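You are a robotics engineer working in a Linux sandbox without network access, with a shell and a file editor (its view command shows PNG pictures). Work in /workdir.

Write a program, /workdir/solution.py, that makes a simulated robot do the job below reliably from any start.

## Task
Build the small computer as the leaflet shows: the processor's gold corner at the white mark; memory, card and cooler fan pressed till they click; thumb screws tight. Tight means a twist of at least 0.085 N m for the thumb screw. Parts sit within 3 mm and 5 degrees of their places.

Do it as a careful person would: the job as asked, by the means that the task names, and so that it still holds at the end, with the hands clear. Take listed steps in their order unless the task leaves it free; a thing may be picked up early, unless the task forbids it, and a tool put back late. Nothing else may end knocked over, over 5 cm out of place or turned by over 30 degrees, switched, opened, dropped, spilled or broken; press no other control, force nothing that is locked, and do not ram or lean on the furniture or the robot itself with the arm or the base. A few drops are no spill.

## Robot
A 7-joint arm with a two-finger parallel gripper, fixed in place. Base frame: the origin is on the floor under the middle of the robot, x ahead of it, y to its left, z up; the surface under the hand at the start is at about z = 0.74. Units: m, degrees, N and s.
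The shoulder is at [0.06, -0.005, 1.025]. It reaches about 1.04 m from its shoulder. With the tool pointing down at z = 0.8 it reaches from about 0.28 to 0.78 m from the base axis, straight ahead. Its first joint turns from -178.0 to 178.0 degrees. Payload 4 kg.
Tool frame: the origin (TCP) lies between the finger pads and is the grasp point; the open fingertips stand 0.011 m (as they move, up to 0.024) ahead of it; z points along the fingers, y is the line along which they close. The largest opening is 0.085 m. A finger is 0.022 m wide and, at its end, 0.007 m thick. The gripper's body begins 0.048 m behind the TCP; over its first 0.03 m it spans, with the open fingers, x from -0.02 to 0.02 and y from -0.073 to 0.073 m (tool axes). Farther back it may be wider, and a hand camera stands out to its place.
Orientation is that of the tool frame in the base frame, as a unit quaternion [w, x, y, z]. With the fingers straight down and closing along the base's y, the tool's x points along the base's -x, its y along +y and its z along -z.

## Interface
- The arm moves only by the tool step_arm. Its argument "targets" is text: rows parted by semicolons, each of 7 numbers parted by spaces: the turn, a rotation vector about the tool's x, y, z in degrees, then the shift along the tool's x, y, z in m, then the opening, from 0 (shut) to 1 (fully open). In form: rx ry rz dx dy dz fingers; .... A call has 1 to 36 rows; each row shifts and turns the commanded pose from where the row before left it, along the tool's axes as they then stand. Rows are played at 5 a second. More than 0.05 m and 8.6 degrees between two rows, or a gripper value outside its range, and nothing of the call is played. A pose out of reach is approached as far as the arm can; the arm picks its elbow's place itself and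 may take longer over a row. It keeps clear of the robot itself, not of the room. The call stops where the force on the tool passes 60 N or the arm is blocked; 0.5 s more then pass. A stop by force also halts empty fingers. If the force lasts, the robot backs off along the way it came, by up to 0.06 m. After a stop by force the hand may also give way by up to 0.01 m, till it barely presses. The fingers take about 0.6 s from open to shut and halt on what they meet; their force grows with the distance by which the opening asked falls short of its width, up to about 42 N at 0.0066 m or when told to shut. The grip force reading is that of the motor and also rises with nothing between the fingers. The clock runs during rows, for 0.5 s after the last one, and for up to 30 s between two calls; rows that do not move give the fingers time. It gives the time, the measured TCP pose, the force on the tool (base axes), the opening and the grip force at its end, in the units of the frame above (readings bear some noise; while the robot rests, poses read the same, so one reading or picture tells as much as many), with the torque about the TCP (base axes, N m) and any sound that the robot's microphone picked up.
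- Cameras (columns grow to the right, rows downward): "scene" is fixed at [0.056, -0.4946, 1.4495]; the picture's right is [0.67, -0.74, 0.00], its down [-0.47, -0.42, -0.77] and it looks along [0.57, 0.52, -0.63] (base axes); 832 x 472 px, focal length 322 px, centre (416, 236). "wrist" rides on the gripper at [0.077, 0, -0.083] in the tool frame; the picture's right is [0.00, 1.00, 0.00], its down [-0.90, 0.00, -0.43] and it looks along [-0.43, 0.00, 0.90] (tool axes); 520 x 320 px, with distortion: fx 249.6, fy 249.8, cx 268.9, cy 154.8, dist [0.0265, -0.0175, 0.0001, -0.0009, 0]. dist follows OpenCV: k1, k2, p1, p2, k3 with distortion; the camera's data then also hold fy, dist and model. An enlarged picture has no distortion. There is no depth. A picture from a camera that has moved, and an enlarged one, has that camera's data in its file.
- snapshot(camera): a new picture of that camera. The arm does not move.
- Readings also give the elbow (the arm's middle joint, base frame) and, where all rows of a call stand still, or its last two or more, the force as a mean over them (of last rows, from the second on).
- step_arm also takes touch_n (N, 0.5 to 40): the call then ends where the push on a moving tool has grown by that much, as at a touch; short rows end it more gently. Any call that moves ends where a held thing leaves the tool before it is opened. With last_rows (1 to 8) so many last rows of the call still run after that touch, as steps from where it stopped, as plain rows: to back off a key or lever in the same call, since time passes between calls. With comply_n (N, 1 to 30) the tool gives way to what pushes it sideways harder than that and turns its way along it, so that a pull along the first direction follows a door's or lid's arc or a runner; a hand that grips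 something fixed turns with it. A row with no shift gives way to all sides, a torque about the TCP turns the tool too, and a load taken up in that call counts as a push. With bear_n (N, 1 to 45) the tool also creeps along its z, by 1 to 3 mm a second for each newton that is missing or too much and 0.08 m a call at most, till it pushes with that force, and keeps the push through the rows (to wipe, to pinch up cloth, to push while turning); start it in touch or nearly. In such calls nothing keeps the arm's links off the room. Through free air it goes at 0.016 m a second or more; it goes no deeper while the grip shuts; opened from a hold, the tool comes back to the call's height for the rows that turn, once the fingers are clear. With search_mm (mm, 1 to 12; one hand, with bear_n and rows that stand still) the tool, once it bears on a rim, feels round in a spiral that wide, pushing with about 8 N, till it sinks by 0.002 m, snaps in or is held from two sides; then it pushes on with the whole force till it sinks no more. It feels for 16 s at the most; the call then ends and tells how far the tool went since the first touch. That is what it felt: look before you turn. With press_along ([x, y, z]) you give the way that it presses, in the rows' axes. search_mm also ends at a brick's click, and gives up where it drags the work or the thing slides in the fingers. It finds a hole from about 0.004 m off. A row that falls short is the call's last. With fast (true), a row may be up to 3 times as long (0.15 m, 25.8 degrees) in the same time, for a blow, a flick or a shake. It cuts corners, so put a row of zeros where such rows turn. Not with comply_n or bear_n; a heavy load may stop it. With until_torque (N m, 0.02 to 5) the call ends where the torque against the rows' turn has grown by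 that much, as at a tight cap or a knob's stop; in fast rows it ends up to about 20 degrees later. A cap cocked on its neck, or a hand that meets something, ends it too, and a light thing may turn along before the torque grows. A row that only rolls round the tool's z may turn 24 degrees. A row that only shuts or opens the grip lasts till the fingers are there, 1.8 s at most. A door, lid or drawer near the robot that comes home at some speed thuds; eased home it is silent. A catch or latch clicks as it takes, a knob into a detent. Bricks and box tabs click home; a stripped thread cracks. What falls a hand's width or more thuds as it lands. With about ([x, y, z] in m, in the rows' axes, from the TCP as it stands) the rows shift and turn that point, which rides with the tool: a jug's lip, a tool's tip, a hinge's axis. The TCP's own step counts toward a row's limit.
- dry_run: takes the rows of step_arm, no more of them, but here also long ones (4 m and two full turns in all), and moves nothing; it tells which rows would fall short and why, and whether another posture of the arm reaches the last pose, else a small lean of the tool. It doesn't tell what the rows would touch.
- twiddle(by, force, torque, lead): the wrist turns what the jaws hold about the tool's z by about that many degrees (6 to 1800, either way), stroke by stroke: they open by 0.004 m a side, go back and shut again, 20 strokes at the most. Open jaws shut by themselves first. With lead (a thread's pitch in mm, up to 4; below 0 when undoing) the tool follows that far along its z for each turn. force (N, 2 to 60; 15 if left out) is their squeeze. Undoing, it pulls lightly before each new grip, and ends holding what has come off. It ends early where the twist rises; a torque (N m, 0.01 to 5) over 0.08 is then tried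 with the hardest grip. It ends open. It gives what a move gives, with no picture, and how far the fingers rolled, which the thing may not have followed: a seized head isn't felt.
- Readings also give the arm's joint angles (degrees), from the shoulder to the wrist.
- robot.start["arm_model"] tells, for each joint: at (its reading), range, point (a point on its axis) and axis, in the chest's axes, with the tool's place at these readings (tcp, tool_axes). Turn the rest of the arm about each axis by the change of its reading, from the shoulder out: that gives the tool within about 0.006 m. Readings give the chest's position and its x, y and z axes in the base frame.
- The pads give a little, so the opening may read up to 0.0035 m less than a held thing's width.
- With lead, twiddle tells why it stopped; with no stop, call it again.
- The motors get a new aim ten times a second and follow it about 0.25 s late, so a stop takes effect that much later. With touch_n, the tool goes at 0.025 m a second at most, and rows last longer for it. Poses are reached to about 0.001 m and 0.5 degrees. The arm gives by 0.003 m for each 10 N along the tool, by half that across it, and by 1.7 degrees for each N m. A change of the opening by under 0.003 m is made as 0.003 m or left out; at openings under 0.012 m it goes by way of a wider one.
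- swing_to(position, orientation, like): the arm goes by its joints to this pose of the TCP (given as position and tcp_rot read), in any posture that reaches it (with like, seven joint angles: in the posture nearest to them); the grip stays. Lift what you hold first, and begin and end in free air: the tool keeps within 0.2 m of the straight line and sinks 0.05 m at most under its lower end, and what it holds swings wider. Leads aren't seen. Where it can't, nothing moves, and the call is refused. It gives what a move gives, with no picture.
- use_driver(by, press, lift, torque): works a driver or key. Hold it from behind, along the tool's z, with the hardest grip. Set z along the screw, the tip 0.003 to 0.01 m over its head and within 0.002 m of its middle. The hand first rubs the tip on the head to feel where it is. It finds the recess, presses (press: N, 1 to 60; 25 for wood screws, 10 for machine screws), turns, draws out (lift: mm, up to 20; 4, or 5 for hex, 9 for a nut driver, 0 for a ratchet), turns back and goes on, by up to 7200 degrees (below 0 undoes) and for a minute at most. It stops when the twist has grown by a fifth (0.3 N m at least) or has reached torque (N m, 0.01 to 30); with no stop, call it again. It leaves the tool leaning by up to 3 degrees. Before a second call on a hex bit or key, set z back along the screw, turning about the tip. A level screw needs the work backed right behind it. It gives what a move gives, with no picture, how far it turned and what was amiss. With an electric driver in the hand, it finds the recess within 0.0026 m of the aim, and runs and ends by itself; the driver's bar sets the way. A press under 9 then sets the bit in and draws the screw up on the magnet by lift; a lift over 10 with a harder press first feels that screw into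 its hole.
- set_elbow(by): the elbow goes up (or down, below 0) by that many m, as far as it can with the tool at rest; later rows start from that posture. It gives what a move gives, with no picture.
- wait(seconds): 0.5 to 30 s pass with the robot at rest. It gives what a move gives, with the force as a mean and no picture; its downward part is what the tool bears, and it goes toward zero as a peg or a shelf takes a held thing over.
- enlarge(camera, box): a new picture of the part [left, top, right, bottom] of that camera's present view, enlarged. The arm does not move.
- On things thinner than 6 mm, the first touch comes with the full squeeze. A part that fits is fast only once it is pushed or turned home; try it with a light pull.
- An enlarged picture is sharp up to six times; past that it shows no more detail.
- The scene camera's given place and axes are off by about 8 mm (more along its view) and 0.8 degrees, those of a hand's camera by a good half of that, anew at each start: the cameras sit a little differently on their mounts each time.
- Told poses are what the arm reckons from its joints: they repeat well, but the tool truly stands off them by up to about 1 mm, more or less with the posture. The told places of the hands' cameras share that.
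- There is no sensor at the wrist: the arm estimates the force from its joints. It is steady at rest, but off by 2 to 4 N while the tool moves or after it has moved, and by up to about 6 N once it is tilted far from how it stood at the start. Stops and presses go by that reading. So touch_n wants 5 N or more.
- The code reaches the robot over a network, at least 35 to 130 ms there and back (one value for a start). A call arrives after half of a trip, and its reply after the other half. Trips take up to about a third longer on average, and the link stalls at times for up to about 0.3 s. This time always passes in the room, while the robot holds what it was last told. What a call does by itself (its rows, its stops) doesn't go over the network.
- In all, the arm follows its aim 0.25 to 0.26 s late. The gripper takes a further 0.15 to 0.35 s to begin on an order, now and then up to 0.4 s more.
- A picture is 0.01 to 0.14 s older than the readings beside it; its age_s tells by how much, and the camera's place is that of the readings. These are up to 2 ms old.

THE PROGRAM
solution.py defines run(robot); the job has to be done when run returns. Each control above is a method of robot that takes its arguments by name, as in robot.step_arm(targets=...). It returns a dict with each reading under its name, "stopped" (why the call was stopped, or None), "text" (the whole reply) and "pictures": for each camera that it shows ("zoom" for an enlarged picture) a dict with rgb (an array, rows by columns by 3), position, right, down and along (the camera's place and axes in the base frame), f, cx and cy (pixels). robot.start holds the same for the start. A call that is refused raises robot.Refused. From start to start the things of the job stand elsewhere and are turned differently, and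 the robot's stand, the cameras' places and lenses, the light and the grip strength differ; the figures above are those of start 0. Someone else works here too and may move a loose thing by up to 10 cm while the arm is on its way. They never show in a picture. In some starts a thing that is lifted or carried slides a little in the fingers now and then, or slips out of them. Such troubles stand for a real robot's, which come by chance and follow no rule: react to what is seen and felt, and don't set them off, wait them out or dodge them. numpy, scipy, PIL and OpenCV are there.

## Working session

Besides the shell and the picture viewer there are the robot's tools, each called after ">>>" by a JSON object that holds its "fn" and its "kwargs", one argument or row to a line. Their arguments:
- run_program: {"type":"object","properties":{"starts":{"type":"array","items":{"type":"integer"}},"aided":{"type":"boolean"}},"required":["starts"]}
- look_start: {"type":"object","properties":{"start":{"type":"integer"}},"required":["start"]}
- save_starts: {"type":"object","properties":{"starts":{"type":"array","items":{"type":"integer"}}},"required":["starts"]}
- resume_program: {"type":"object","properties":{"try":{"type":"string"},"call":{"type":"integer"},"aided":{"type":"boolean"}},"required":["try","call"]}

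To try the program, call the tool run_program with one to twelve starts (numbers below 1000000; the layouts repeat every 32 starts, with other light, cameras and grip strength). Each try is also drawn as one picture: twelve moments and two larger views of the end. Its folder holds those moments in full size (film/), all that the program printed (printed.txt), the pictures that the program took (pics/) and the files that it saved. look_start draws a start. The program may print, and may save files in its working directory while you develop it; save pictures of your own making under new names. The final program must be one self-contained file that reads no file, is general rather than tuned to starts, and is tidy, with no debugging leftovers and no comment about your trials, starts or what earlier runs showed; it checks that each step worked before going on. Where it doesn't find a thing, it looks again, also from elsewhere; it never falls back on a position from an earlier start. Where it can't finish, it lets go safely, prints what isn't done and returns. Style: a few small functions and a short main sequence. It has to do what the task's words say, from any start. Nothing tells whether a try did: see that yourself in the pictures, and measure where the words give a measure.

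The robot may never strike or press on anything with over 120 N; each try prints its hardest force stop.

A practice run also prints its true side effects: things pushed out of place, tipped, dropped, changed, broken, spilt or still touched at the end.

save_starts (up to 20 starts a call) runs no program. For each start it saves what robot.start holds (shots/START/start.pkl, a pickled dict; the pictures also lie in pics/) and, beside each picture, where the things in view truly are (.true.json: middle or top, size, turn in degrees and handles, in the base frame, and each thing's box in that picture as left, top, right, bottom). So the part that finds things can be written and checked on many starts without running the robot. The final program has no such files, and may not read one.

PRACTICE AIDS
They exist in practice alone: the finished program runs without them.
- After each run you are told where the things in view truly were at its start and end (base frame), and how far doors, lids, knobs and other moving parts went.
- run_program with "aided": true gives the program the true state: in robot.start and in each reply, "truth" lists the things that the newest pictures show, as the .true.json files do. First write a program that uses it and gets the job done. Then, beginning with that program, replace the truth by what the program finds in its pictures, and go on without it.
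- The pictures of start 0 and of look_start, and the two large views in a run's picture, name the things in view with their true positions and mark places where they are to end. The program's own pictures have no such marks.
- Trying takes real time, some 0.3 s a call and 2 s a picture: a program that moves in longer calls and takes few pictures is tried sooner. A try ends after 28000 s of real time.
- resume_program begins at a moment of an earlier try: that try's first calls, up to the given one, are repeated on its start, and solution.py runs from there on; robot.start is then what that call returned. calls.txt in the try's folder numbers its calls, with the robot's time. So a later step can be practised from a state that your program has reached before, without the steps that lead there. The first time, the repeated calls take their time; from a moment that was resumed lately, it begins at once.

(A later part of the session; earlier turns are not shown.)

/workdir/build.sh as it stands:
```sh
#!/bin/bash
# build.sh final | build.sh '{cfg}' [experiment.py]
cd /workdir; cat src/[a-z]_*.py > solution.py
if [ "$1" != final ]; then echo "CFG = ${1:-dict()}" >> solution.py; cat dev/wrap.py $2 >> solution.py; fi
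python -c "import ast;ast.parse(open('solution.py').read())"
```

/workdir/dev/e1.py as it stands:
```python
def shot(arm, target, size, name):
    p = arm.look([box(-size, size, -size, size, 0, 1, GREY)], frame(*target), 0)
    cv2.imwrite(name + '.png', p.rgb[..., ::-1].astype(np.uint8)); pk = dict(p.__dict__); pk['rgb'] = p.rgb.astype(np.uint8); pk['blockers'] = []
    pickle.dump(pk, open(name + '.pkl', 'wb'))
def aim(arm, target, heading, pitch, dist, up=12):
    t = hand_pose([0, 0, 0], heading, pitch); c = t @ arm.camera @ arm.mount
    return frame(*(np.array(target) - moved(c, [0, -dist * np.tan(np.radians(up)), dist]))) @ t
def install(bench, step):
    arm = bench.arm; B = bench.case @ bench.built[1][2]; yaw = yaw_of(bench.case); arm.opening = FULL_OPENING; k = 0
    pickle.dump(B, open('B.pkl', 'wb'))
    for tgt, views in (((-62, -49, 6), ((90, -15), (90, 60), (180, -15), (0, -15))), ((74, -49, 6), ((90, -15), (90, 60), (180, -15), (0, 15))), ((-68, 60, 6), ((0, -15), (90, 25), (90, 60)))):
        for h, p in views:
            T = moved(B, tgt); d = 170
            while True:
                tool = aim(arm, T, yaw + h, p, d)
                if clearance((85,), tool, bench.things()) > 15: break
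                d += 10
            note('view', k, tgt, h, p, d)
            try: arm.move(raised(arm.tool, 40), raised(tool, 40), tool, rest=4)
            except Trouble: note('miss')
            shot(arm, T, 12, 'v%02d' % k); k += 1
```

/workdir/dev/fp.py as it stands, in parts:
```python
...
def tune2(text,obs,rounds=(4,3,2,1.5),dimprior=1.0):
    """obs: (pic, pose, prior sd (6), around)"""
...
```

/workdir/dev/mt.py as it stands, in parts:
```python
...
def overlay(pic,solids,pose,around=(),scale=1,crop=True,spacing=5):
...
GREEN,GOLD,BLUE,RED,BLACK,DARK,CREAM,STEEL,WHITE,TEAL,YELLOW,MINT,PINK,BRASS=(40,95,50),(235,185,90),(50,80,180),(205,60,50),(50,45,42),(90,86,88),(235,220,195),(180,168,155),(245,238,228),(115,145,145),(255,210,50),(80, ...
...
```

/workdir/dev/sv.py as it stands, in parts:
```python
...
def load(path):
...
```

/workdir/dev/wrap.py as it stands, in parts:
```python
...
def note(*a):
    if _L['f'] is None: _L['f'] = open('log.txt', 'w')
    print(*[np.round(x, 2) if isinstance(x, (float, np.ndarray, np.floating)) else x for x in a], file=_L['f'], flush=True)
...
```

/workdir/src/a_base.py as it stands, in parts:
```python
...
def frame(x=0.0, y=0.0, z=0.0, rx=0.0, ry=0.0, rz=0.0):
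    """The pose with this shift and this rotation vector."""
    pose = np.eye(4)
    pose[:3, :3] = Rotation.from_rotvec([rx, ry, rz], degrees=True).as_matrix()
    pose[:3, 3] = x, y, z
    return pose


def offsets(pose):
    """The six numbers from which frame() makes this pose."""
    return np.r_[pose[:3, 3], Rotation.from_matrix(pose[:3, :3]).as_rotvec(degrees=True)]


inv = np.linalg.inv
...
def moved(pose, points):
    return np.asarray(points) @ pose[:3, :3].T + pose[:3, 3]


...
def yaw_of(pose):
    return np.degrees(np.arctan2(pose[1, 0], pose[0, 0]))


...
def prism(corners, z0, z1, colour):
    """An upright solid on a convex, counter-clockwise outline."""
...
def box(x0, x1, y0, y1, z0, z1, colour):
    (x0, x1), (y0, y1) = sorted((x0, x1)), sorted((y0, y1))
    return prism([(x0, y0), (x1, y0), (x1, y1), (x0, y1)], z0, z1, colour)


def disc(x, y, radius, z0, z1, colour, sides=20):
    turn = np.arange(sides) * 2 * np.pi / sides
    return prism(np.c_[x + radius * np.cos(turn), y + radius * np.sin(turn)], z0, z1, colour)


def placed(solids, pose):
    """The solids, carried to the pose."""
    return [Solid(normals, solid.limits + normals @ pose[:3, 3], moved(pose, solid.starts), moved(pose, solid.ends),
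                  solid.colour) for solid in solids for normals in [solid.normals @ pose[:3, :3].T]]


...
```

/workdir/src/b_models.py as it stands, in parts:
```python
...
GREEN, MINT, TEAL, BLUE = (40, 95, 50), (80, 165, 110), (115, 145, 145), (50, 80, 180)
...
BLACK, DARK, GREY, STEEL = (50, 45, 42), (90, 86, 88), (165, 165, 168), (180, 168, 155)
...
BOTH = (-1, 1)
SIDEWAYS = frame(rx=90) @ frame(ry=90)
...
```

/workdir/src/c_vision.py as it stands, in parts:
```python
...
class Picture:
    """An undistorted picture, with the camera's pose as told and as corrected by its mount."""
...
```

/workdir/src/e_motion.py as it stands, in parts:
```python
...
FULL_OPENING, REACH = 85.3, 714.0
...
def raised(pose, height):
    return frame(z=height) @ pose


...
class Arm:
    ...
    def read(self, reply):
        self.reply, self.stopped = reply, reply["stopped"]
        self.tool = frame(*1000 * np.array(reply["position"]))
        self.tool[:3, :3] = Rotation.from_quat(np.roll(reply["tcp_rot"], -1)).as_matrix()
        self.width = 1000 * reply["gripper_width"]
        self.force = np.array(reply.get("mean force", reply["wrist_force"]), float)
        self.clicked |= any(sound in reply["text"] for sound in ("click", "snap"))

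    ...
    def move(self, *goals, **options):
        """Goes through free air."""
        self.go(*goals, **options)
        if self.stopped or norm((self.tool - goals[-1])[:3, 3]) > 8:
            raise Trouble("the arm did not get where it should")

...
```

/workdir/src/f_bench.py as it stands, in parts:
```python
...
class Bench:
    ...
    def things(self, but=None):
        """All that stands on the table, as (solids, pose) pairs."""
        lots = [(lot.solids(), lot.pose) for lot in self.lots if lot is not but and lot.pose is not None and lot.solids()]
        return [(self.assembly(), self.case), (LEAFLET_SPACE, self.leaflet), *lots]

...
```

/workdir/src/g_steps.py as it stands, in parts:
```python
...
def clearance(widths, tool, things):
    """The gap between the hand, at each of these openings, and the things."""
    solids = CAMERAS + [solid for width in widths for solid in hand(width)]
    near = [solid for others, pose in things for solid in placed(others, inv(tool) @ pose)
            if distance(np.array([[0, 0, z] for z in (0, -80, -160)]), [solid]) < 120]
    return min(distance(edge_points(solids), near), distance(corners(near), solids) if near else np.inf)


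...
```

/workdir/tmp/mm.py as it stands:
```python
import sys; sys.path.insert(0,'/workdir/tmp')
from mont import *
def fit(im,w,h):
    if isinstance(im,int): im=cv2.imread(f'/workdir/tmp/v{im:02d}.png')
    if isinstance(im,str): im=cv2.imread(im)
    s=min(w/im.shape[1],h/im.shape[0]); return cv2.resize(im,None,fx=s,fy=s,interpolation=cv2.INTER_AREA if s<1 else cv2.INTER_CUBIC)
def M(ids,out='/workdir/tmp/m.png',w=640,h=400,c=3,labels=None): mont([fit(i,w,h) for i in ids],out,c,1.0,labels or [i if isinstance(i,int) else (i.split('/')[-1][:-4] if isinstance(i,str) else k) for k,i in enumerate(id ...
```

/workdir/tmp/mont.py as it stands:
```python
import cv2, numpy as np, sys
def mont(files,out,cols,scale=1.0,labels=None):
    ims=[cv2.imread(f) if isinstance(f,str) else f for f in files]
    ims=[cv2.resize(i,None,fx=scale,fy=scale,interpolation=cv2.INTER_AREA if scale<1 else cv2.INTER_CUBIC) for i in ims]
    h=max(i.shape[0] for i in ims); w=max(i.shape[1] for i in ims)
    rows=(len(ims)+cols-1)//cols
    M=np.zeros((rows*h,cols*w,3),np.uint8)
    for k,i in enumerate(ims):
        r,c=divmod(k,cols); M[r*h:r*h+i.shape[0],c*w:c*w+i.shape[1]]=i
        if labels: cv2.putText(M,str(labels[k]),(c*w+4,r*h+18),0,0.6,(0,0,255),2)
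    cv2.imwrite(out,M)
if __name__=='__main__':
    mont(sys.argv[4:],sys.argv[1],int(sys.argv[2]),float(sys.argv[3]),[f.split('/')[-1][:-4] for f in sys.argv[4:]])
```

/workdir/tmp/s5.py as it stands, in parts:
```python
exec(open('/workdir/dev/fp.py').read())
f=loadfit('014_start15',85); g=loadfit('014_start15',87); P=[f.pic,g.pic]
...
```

View /workdir/tmp/m.png

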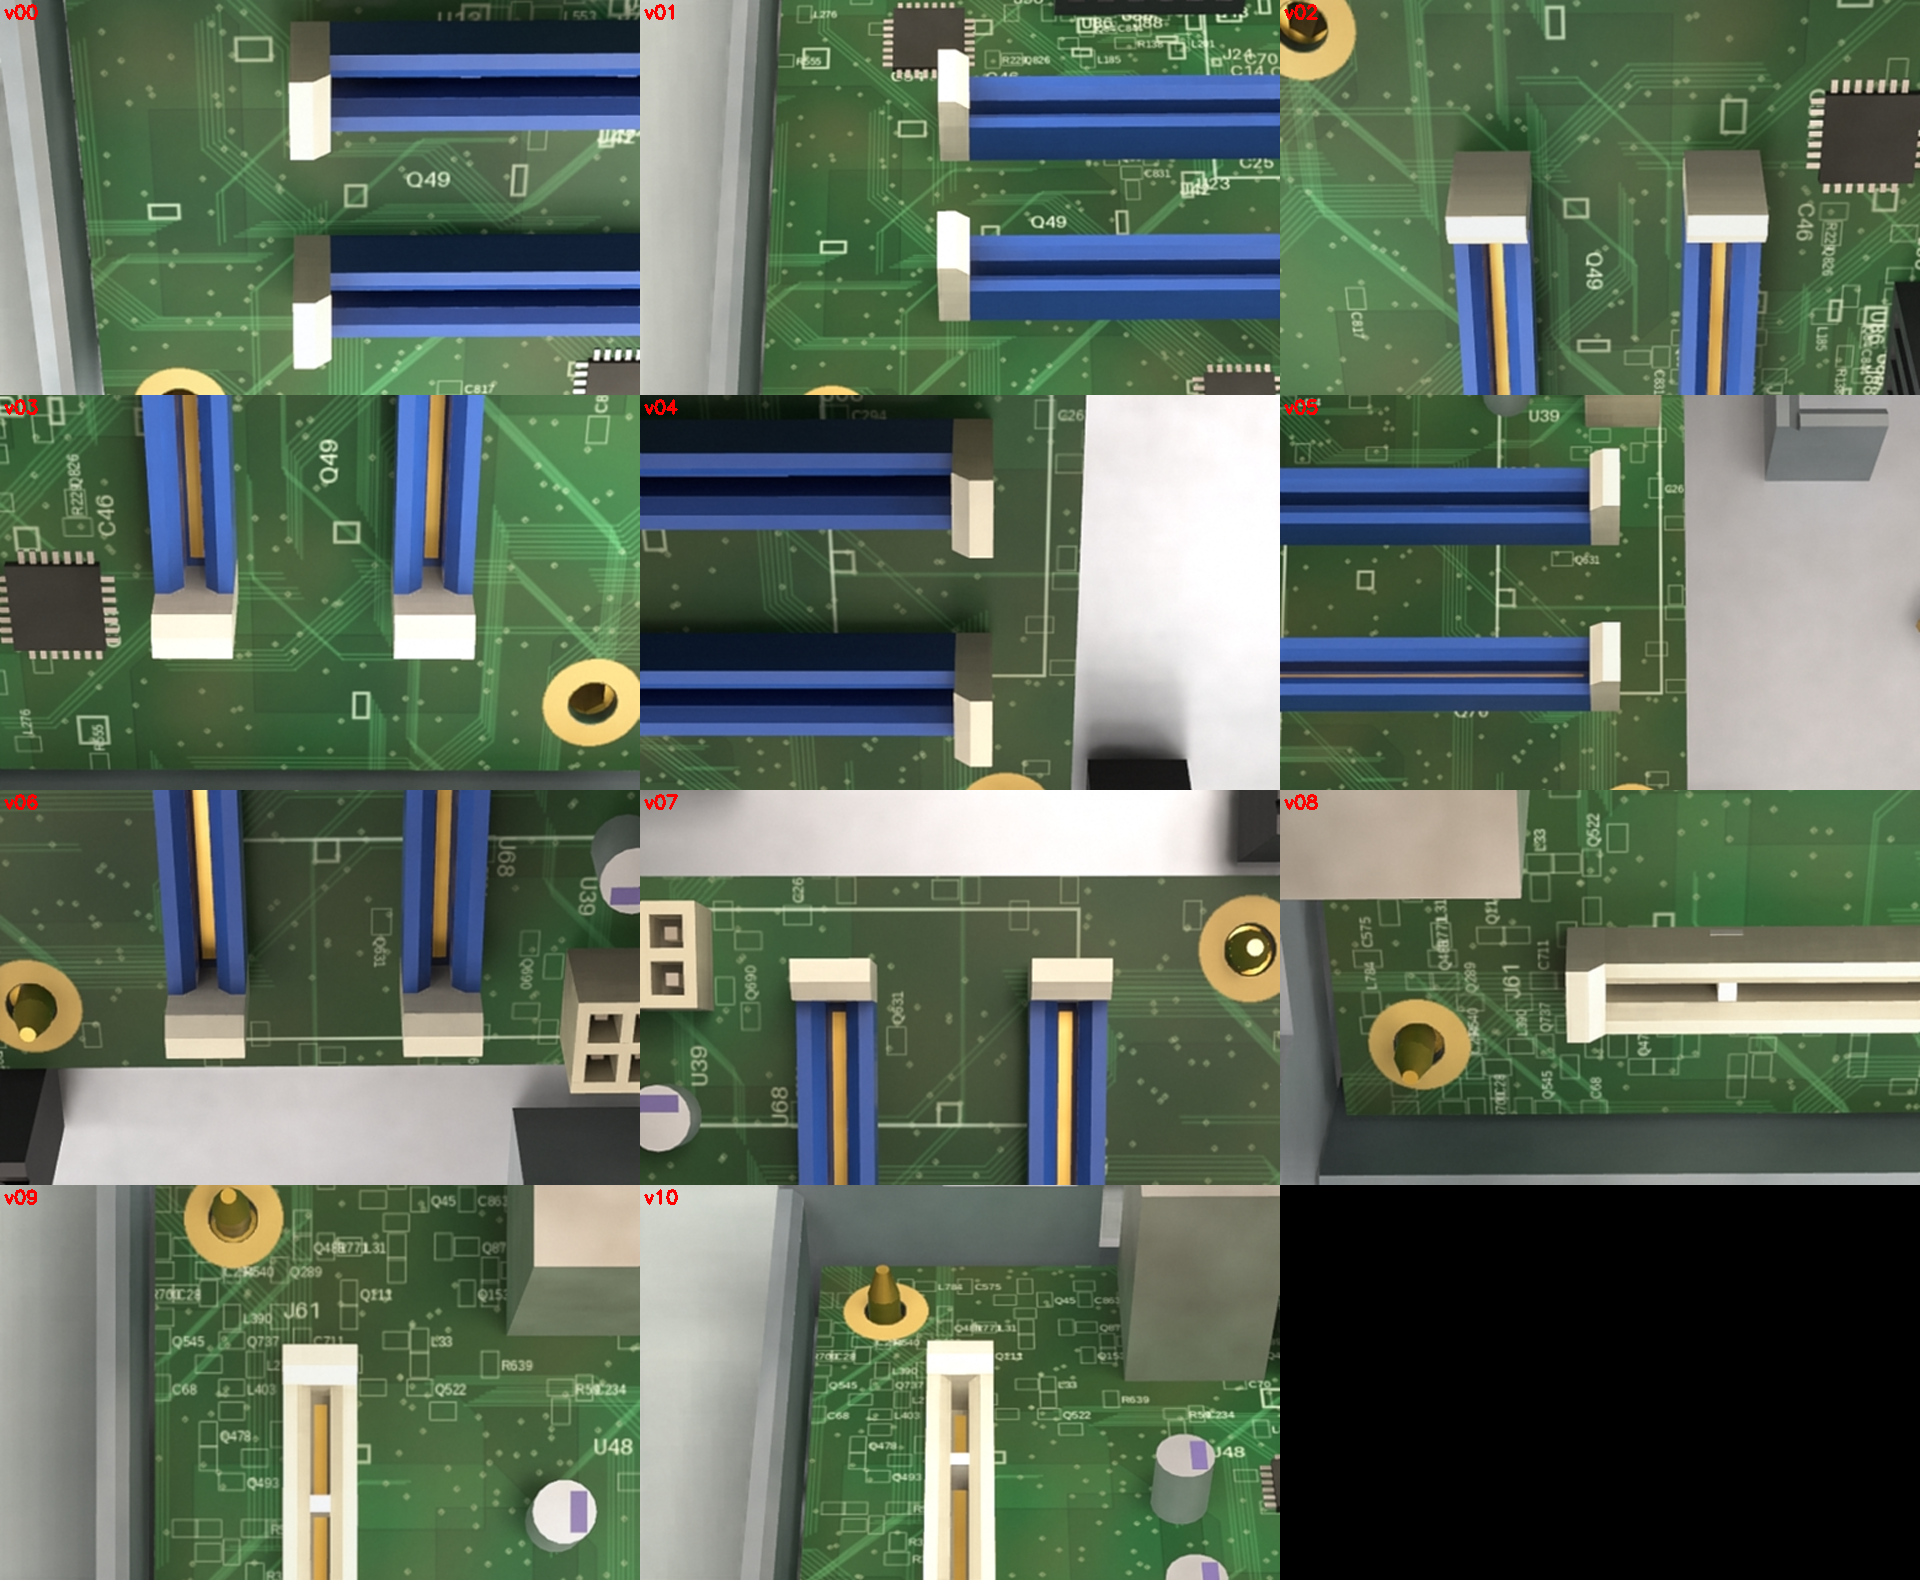

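```bash
cd /workdir && cat > tmp/t1.py <<'EOF'
exec(open('/workdir/dev/fp.py').read())
def loadpic(path):
    pk=pickle.load(open(path,'rb')); p=Picture.__new__(Picture); p.__dict__.update(pk); p.rgb=p.rgb.astype(np.float32); return p
def facing(inner, outer, half, height, chamfer, colour, pose, drop=None):
    drop = chamfer if drop is None else drop
    wall = placed([prism([(inner, 0), (outer, 0), (outer, height), (inner + chamfer, height), (inner, height - drop)], -half, half, colour)], SIDEWAYS)
    return placed(wall, pose) + placed(wall, pose @ frame(rz=180))
B=pickle.load(open('runs/016_start1/B.pkl','rb'))
P=[loadpic('runs/016_start1/v%02d.pkl'%k) for k in range(11)]
text="""[box(-85,85,-85,85,-1.6,0,GREEN)]+[disc(x,y,5.1,0,.02,GOLD) for x,y in ((-77,77),(77,44),(-77,-77),(78,-78))]
+facing({g=0.95},{o=3.7},{L=66.9},{h=7},{c=1.3},BLUE,frame({x=6},{y1=-38}),{d=1.3})+facing({g},{o},{L},{h},{c},BLUE,frame({x},{y2=-60}),{d})
+facing({L},{L2=70.4},{o},{h2=12.8},{c2=1.5},CREAM,frame({x},{y1},rz=90),{d2=1.5})+facing({L},{L2},{o},{h2},{c2},CREAM,frame({x},{y2},rz=90),{d2})"""
text=text.replace('\n','')
S,Q=tune2(text,[(p,B,[.7,.7,.7,.1,.1,.1],[]) for p in P[:8]],rounds=(6,4,3,2,1.5))
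for q in Q: print(offsets(inv(B)@q))
ims=[overlay(p,S,q) for p,q in zip(P,Q)]
text="""[box(-85,85,-85,85,-1.6,0,GREEN)]+[disc(x,y,5.1,0,.02,GOLD) for x,y in ((-77,77),)]
+facing({g=0.95},{o=3.7},{L=22.5},{h=7.4},{c=1.3},CREAM,frame({x=-68},{y1=36},rz=90),{d=1.3})
+facing({L},{L2=26},{o},{h2=8.8},{c2=1.5},CREAM,frame({x},{y1}),{d2=1.5})"""
S,Q=tune2(text.replace('\n',''),[(p,B,[.5,.5,.5,.1,.1,.1],[]) for p in P[8:]],rounds=(6,4,3,2,1.5))
for q in Q: print(offsets(inv(B)@q))
ims+=[overlay(p,S,q) for p,q in zip(P[8:],Q)]
M(ims)
EOF
grep -n "def overlay" -A12 dev/mt.py | cut -c1-200; python tmp/t1.py 2>&1 | cut -c1-600
```

```text
21:def overlay(pic,solids,pose,around=(),scale=1,crop=True,spacing=5):
22-    L=outline(pic,solids,pose,around,spacing); uv=pic.pixels(moved(inv(pic.pose)@pose,L.points))
23-    im=cv2.resize(pic.rgb[...,::-1].clip(0,255).astype(np.uint8),None,fx=scale,fy=scale,interpolation=cv2.INTER_CUBIC)
24-    if len(uv)==0: return im
25-    g,w=edge_gaps(L,uv,1.2)
26-    for p,k in zip((uv+.5)*scale-.5,w): cv2.circle(im,(int(p[0]*16),int(p[1]*16)),18,(0,255,0) if k>.4 else (255,0,255),-1,cv2.LINE_AA,4)
27-    if crop:
28-        a=np.maximum(uv.min(0)-20,0)*scale; b=(uv.max(0)+20)*scale; im=im[int(a[1]):int(b[1]),int(a[0]):int(b[0])]
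29-    return im.copy()
30-def tri(obs,pose):
31-    A=np.zeros((3,3)); b=np.zeros(3)
32-    for pic,uv in obs:
33-        e=inv(pose)@pic.pose; d=e[:3,:3]@pic.rays(np.array([uv],float))[0]; d/=norm(d); Q=np.eye(3)-np.outer(d,d); A+=Q; b+=Q@e[:3,3]
[box(-85,85,-85,85,-1.6,0,GREEN)]+[disc(x,y,5.1,0,.02,GOLD) for x,y in ((-77,77),(77,44),(-77,-77),(78,-78))]+facing(0.98,3.65,66.93,7.38,1.25,BLUE,frame(5.98,-37.86),1.24)+facing(0.98,3.65,66.93,7.38,1.25,BLUE,frame(5.98,-59.91),1.24)+facing(66.93,70.57,3.65,12.91,1.55,CREAM,frame(5.98,-37.86,rz=90),1.56)+facing(66.93,70.57,3.65,12.91,1.55,CREAM,frame(5.98,-59.91,rz=90),1.56)
match [0.9  0.84 0.78 0.71 0.93 0.88 0.81 0.85]
mean [-0.07  0.27  0.04 -0.01  0.   -0.01] sd [0.32 0.26 0.1  0.   0.01 0.02]
[-0.16  0.    0.2  -0.01 -0.   -0.03]
[-0.11  0.19 -0.    0.    0.   -0.02]
[ 0.53  0.39  0.01 -0.    0.   -0.01]
[-0.26  0.67 -0.01 -0.01 -0.   -0.03]
[-0.17 -0.08  0.07 -0.01 -0.   -0.02]
[-0.32  0.07  0.03 -0.    0.01 -0.02]
[ 0.35  0.25  0.17 -0.01  0.    0.01]
[-0.45  0.65 -0.14 -0.01 -0.01  0.01]
[box(-85,85,-85,85,-1.6,0,GREEN)]+[disc(x,y,5.1,0,.02,GOLD) for x,y in ((-77,77),)]+facing(1.01,3.66,22.46?,7.41,1.22,CREAM,frame(-68.09,36.03?,rz=90),2.65)+facing(22.46?,26.07?,3.66,8.87,1.54,CREAM,frame(-68.09,36.03?),1.62?)
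match [0.81 0.83 0.79]
mean [-0.02  0.33  0.14  0.01  0.01 -0.02] sd [0.18 0.25 0.05 0.   0.   0.01]
[-0.27  0.68  0.21  0.    0.01 -0.04]
[ 0.13  0.22  0.1   0.    0.01 -0.01]
[ 0.1   0.09  0.11  0.01  0.01 -0.01]
```

```bash
cd /workdir && python - <<'EOF'
s=open('dev/e1.py').read()
lib=s[:s.index('def install')]
open('dev/elib.py','w').write(lib+'''
def views(bench, B, specs, k=0):
    arm = bench.arm; yaw = yaw_of(B); arm.opening = FULL_OPENING
    for tgt, size, vs in specs:
        for h, p in vs:
            T = moved(B, tgt); d = 150
            while True:
                tool = aim(arm, T, yaw + h, p, d)
                if clearance((85,), tool, bench.things()) > 15: break
                d += 10
            note('view', k, tgt, h, p, d)
            try: arm.move(raised(arm.tool, 40), raised(tool, 40), tool, rest=4)
            except Trouble: note('miss')
            shot(arm, T, size, 'v%02d' % k); k += 1
''')
open('dev/e2.py','w').write('''
def install(bench, step):
    B = bench.case @ next(p for n, _, p in bench.built if n == 'cage'); pickle.dump(B, open('B.pkl', 'wb'))
    views(bench, B, (((0, 50, 42), 22, ((90, 25), (90, 50), (0, -10), (180, -10))), ((0, -50, 42), 22, ((90, 25), (90, -10), (0, -10), (180, -10))), ((0, 0, 30), 58, ((0, 20), (0, -10), (180, 0), (90, 25)))))
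''')
EOF
./build.sh 'dict(count=1, resume="/workdir/runs/015_start1/state13.pkl")' "dev/elib.py dev/e2.py"
```

```text
(no output)
```

>>> {"fn": "resume_program", "kwargs": {
  "try": "015_start1",
  "call": 401,
  "aided": true
}}

```text
start 1: the program ran to its end; ended at 964 s after 29 calls; force stops 0; side effects: none; picture: runs/017_start1/film.png
truly, at the start (base frame, m): small mainboard middle [0.169, 0.642, 0.768], turned -42.0 degrees; new processor middle [0.189, 0.369, 0.756], turned -20.0 degrees; small heatsink middle [0.118, 0.464, 0.757], turned 137.0 degrees; slim power unit middle [0.475, 0.024, 0.761], turned 41.0 degrees; twin drive cage middle [0.567, 0.265, 0.763], turned -22.0 degrees; small hard drive middle [0.693, 0.149, 0.78], turned -52.0 degrees; small hard drive middle [0.713, 0.122, 0.78], turned -52.0 degrees; white case fan middle [0.825, 0.222, 0.77], turned -140.0 degrees; thumb screw middle [0.248, 0.322, 0.763], turned -43.0 degrees; thumb screw middle [0.278, 0.294, 0.763], turned -43.0 degrees; thumb screw middle [0.309, 0.265, 0.763], turned -43.0 degrees; cooler fan middle [-0.022, 0.545, 0.747], turned -9.0 degrees; blue memory module middle [0.514, 0.108, 0.76], turned -61.0 degrees; blue memory module middle [0.542, 0.123, 0.76], turned -61.0 degrees; network card middle [0.386, 0.189, 0.769], turned -40.0 degrees; memory stand middle [0.528, 0.116, 0.746], turned -61.0 degrees
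truly, at the end (base frame, m): small mainboard middle [0.356, 0.461, 0.77], turned -45.0 degrees; small heatsink middle [0.379, 0.464, 0.782], turned 135.0 degrees; slim power unit middle [0.499, 0.338, 0.769], turned -45.0 degrees; twin drive cage middle [0.45, 0.386, 0.779], turned -45.0 degrees; small hard drive middle [0.693, 0.149, 0.78], turned -52.0 degrees; small hard drive middle [0.713, 0.122, 0.78], turned -52.0 degrees; white case fan middle [0.379, 0.314, 0.778], turned -45.0 degrees; thumb screw middle [0.248, 0.322, 0.763], turned -43.0 degrees; thumb screw middle [0.278, 0.294, 0.763], turned -43.0 degrees; thumb screw middle [0.407, 0.342, 0.765], turned -48.0 degrees; cooler fan middle [0.379, 0.464, 0.801], turned -45.0 degrees; blue memory module middle [0.298, 0.394, 0.758], turned -45.0 degrees; blue memory module middle [0.321, 0.418, 0.768], turned -45.0 degrees; network card middle [0.339, 0.532, 0.784], turned -45.0 degrees; small computer case middle [0.398, 0.407, 0.775], turned -45.0 degrees; screw stand middle [0.278, 0.294, 0.748], turned -43.0 degrees
```

```bash
cd /workdir && grep -e view -e miss runs/017_start1/log.txt | cut -c1-100; python -c "
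import sys; sys.path.insert(0,'tmp')
from mm import M
M(['runs/017_start1/v%02d.png'%k for k in range(12)])"
```

```text
view 0 (0, 50, 42) 90 25 150
  c403 894s go<move<views 27  [445.4 385.6 843.3] F [0.1, 0.3, -1.0] M [0.02, -0.1, 0.16] w 85.1 g 0
view 1 (0, 50, 42) 90 50 170
  c405 897s go<move<views 12  [429.3 368.3 826.2] F [1.0, 3.1, -1.2] M [-0.09, 0.09, -0.06] w 85.1 g
view 2 (0, 50, 42) 0 -10 150
  c407 904s go<move<views 30  [478.5 455.2 874.5] F [-0.7, -0.1, -0.3] M [0.17, -0.06, -0.15] w 85.1
view 3 (0, 50, 42) 180 -10 150
  c409 912s go<move<views 36  [515.6 408.3 874.1] F [-1.4, 0.1, -0.1] M [0.21, -0.23, -0.03] w 85.1 
  c410 913s go<move<views 3  [515.7 408.4 874.3] F [-1.4, 0.1, -0.1] M [0.22, -0.23, -0.03] w 85.1 g
view 4 (0, -50, 42) 90 25 150
  c412 919s go<move<views 27  [374.7 314.5 840.8] F [0.9, 1.7, -0.8] M [-0.05, 0.15, -0.1] w 85.1 g 
view 5 (0, -50, 42) 90 -10 150
  c414 922s go<move<views 14  [402.7 341.6 872.4] F [0.1, 0.6, 0.8] M [0.05, -0.14, -0.06] w 85.1 g 
view 6 (0, -50, 42) 0 -10 150
  c416 928s go<move<views 25  [407.  385.  872.5] F [0.2, 0.7, -0.5] M [0.05, -0.12, -0.05] w 85.1 g
view 7 (0, -50, 42) 180 -10 150
  c418 936s go<move<views 36  [445.1 338.2 872.2] F [-1.3, 0.0, -0.4] M [0.11, -0.42, 0.03] w 85.1 g
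  c419 937s go<move<views 3  [445.2 338.3 872.6] F [-1.3, 0.0, -0.4] M [0.11, -0.42, 0.03] w 85.1 g 
view 8 (0, 0, 30) 0 20 160
  c421 945s go<move<views 36  [416.2 444.7 845.9] F [-1.1, 1.1, -0.4] M [-0.18, -0.3, -0.15] w 85.1 
  c422 946s go<move<views 2  [416.3 444.8 846.2] F [-1.1, 1.1, -0.4] M [-0.18, -0.3, -0.15] w 85.1 g
view 9 (0, 0, 30) 0 -10 150
  c424 950s go<move<views 13  [443.  420.3 861.7] F [0.4, 1.3, -0.8] M [-0.18, -0.02, -0.09] w 85.1 
view 10 (0, 0, 30) 180 0 150
  c426 957s go<move<views 36  [488.5 363.  853.8] F [-1.9, -0.2, -0.2] M [0.22, -0.42, -0.13] w 85.1
  c427 958s go<move<views 2  [488.6 363.1 854.1] F [-1.9, -0.1, -0.2] M [0.21, -0.42, -0.13] w 85.1 
view 11 (0, 0, 30) 90 25 150
  c429 964s go<move<views 26  [410.4 350.5 830.4] F [0.2, 1.0, 0.2] M [-0.05, 0.05, -0.13] w 85.1 g 
```

View /workdir/tmp/m.png

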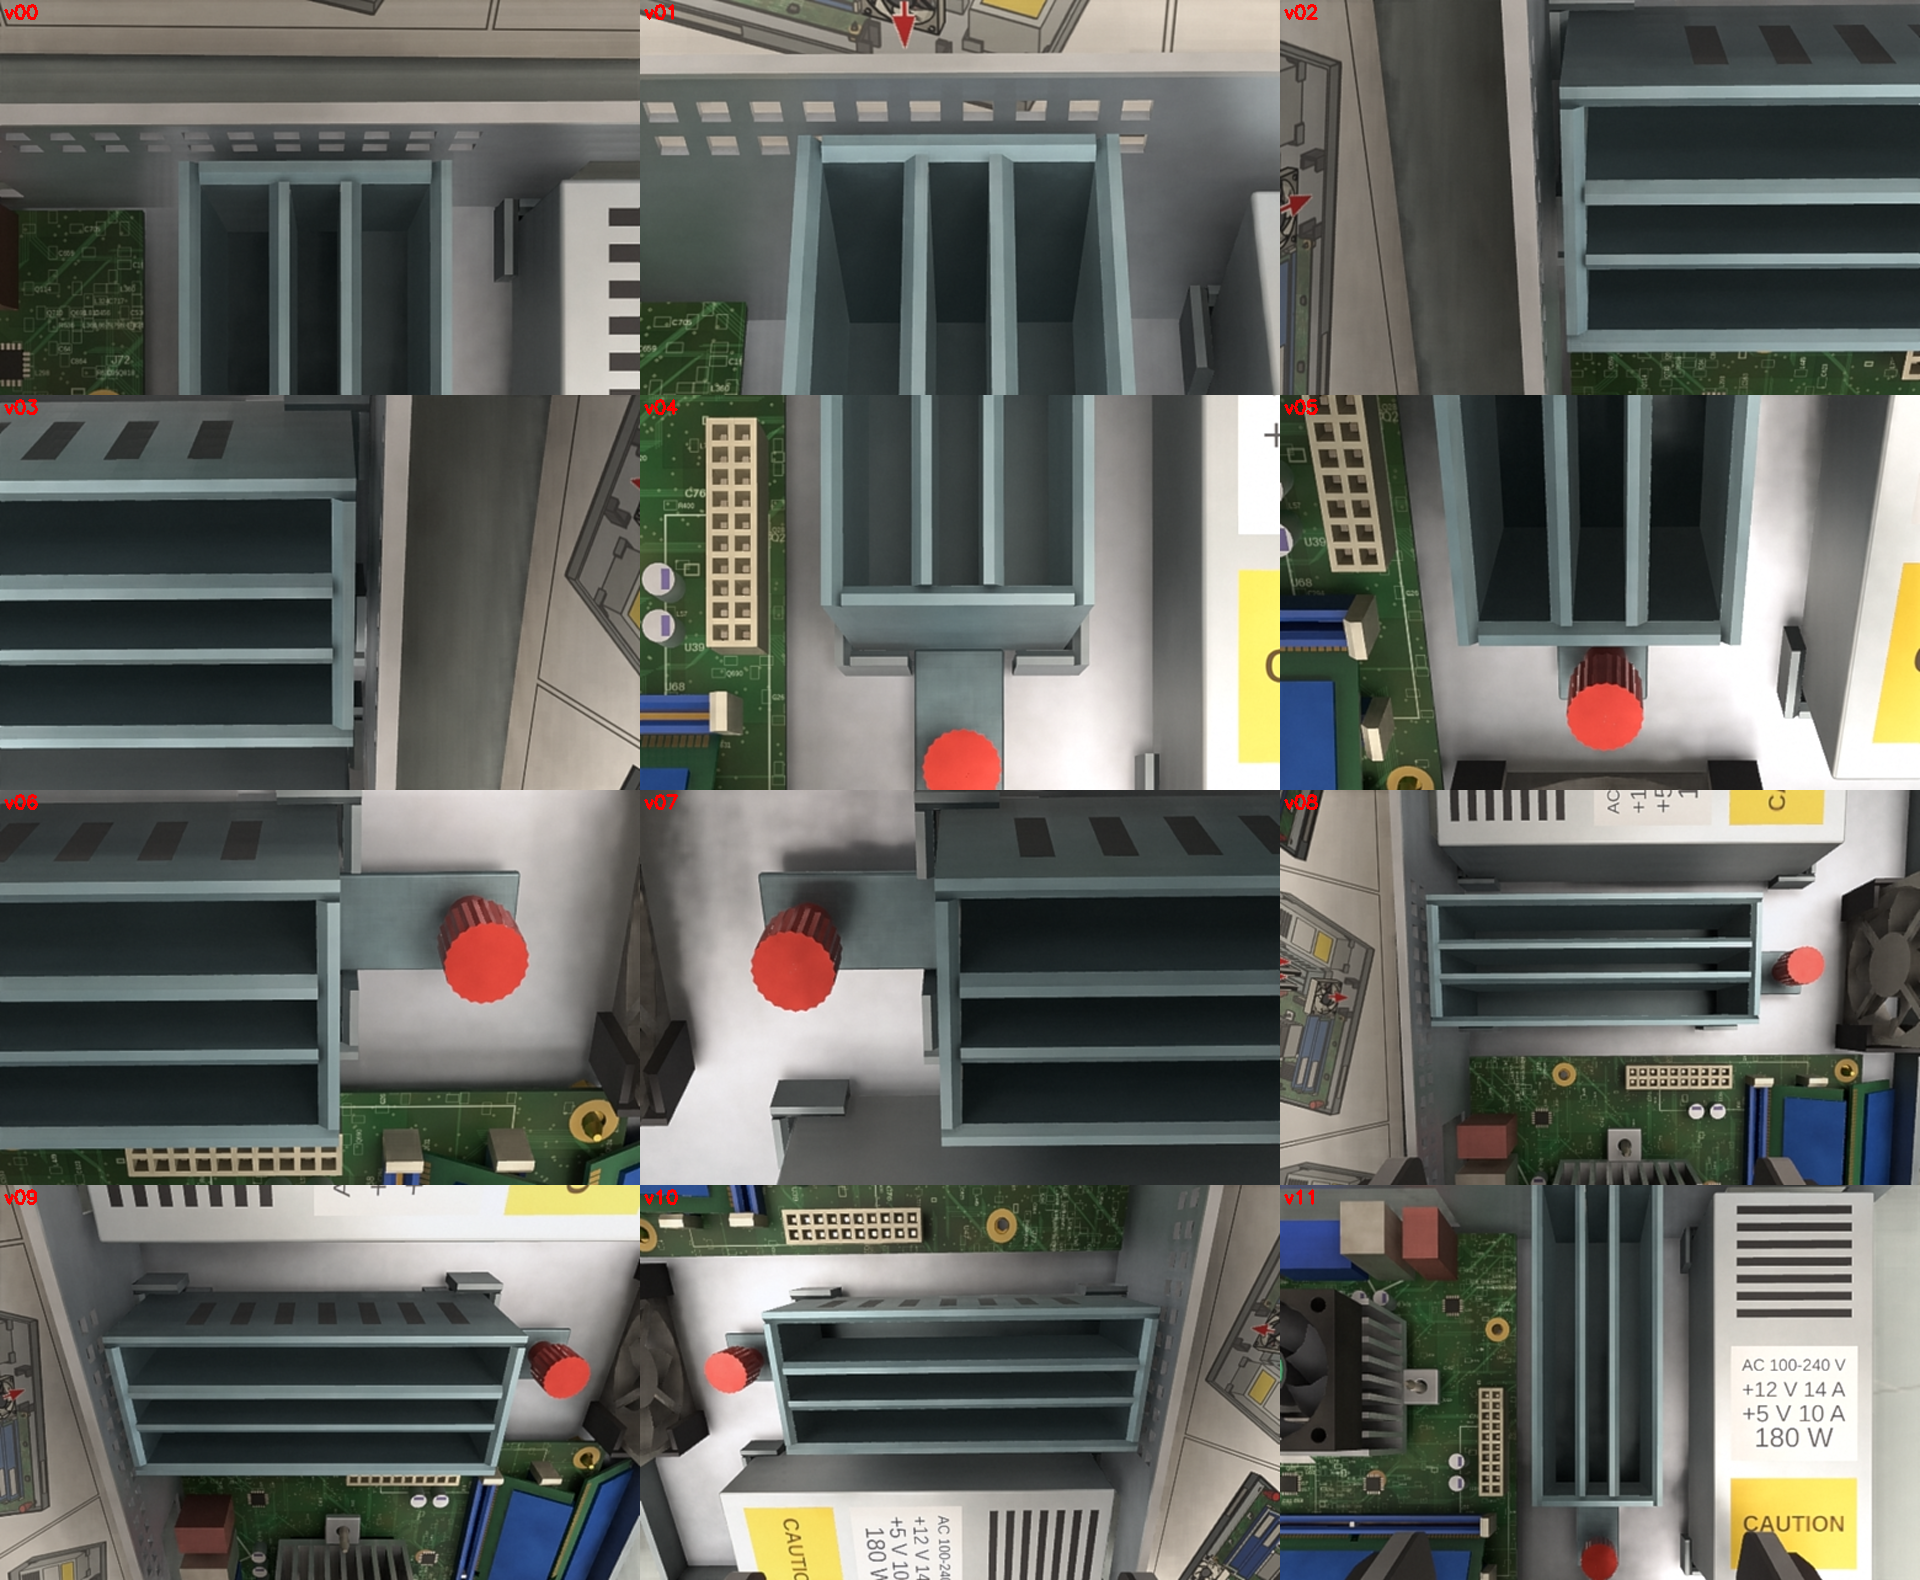

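```bash
cd /workdir && cat >> dev/fp.py <<'EOF'
def loadpic(path):
    pk=pickle.load(open(path,'rb')); p=Picture.__new__(Picture); p.__dict__.update(pk); p.rgb=p.rgb.astype(np.float32); return p
EOF
cat > tmp/t2.py <<'EOF'
exec(open('/workdir/dev/fp.py').read())
def facing(inner, outer, half, height, chamfer, colour, pose):
    wall = placed([prism([(inner, 0), (outer, 0), (outer, height), (inner + chamfer, height), (inner, height - chamfer)], -half, half, colour)], SIDEWAYS)
    return placed(wall, pose) + placed(wall, pose @ frame(rz=180))
B=pickle.load(open('runs/017_start1/B.pkl','rb'))
P=[loadpic('runs/017_start1/v%02d.pkl'%k) for k in range(12)]
text="""[box(-{t=9},{t},-{87},-53,0,{2},TEAL)]
+[w for s in BOTH for w in placed([prism([({a=17.5},0),({b=21},0),({b},{h=46}),({a}+{c=1.5},{h}),({a},{h}-{c})],-{L=54},{L},TEAL),
 prism([({m=3.7},0),({n=6.8},0),({n},{h}-{c}),({n}-{c},{h}),({m},{h})],-{I=50.4},{I},TEAL)],frame(rz=90*s)@SIDEWAYS)]
+facing({I},{L},{w=18},{h},{c},TEAL,frame())
+[box(side * 20.9, side * 21.1, {p=12} * k + {u=-42}, {p} * k + {v=-37}, {14}, {36}, BLACK) for side in BOTH for k in range(7)]"""
text=text.replace('\n','')
S,Q=tune2(text,[(p,B,[.7,.7,.5,.1,.1,.1],[]) for p in P],rounds=(6,4,3,2,1.5))
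for q in Q: print(offsets(inv(B)@q))
M([overlay(p,S,q) for p,q in zip(P,Q)])
print(offsets(B))
T=pickle.load(open('runs/015_start1/truth.pkl','rb')); k=max(T)
for t in T[k]: print({a:b for a,b in t.items() if a in('name','centre','size','yaw','tilt')})
EOF
python tmp/t2.py 2>&1 | cut -c1-700
```

```text
[box(-8.83,8.83,-87.65?,-53,0,2.54?,TEAL)]+[w for s in BOTH for w in placed([prism([(17.86,0),(21.07,0),(21.07,46.71),(17.86+1.54,46.71),(17.86,46.71-1.54)],-54.12,54.12,TEAL), prism([(3.95,0),(7.18,0),(7.18,46.71-1.54),(7.18-1.54,46.71),(3.95,46.71)],-50.82,50.82,TEAL)],frame(rz=90*s)@SIDEWAYS)]+facing(50.82,54.12,17.95,46.71,1.54,TEAL,frame())+[box(side * 20.9, side * 21.1, 12.01 * k + -42.16, 12.01 * k + -37.10, 14.23?, 36.58?, BLACK) for side in BOTH for k in range(7)]
match [0.75 0.85 0.9  0.85 0.76 0.75 0.89 0.79 0.86 0.85 0.83 0.75]
mean [-0.43  0.72  0.07 -0.03 -0.01  0.03] sd [0.34 0.28 0.21 0.02 0.01 0.05]
[-0.63  0.31 -0.16 -0.01 -0.01  0.03]
[-0.49  0.35 -0.34 -0.01 -0.01  0.04]
[-0.69  1.17 -0.06 -0.04 -0.02 -0.02]
[ 0.06  0.88 -0.03 -0.07  0.01  0.1 ]
[-0.48  0.86  0.3  -0.03  0.03  0.  ]
[-0.54  0.45  0.29 -0.01 -0.    0.01]
[-0.78  1.08  0.39 -0.04 -0.   -0.02]
[ 0.19  0.91  0.15 -0.07 -0.02  0.11]
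[-0.91  0.84 -0.03 -0.02 -0.03  0.06]
[-0.64  0.74  0.27 -0.02 -0.01 -0.03]
[ 0.04  0.71  0.03 -0.03 -0.    0.09]
[-0.28  0.38  0.   -0.   -0.01  0.03]
[461.56 396.88 755.31   0.68  -0.23 -45.15]
{'name': 'small mainboard', 'centre': [0.356, 0.461, 0.77], 'size': [0.17, 0.17, 0.028], 'yaw': -45.0, 'tilt': 0}
{'name': 'new processor', 'centre': [0.379, 0.465, 0.763], 'size': [0.038, 0.038, 0.004], 'yaw': -45.0, 'tilt': 0}
{'name': 'small heatsink', 'centre': [0.379, 0.464, 0.782], 'size': [0.082, 0.054, 0.034], 'yaw': 135.0, 'tilt': 0}
{'name': 'slim power unit', 'centre': [0.499, 0.338, 0.769], 'size': [0.056, 0.14, 0.042], 'yaw': -45.0, 'tilt': 0}
{'name': 'twin drive cage', 'centre': [0.45, 0.386, 0.779], 'size': [0.042, 0.141, 0.046], 'yaw': -45.0, 'tilt': 0}
{'name': 'small hard drive', 'centre': [0.453, 0.405, 0.794], 'size': [0.01, 0.1, 0.07], 'yaw': -45.0, 'tilt': 0}
{'name': 'small hard drive', 'centre': [0.469, 0.387, 0.815], 'size': [0.01, 0.1, 0.07], 'yaw': -45.0, 'tilt': 25}
{'name': 'white case fan', 'centre': [0.379, 0.314, 0.778], 'size': [0.06, 0.015, 0.06], 'yaw': -45.0, 'tilt': 0}
{'name': 'thumb screw', 'centre': [0.248, 0.322, 0.763], 'size': [0.014, 0.014, 0.03], 'yaw': -43.0, 'tilt': 0}
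{'name': 'thumb screw', 'centre': [0.278, 0.294, 0.763], 'size': [0.014, 0.014, 0.03], 'yaw': -43.0, 'tilt': 0}
{'name': 'thumb screw', 'centre': [0.407, 0.342, 0.765], 'size': [0.014, 0.014, 0.03], 'yaw': -48.0, 'tilt': 0}
{'name': 'cooler fan', 'centre': [0.379, 0.464, 0.801], 'size': [0.05, 0.05, 0.015], 'yaw': -45.0, 'tilt': 0}
{'name': 'blue memory module', 'centre': [0.298, 0.394, 0.758], 'size': [0.133, 0.005, 0.031], 'yaw': -45.0, 'tilt': 122}
{'name': 'blue memory module', 'centre': [0.321, 0.418, 0.768], 'size': [0.133, 0.005, 0.031], 'yaw': -45.0, 'tilt': 64}
{'name': 'network card', 'centre': [0.339, 0.532, 0.784], 'size': [0.014, 0.088, 0.048], 'yaw': -45.0, 'tilt': 0}
{'name': 'small computer case', 'centre': [0.398, 0.407, 0.775], 'size': [0.316, 0.198, 0.07], 'yaw': -45.0, 'tilt': 0}
```

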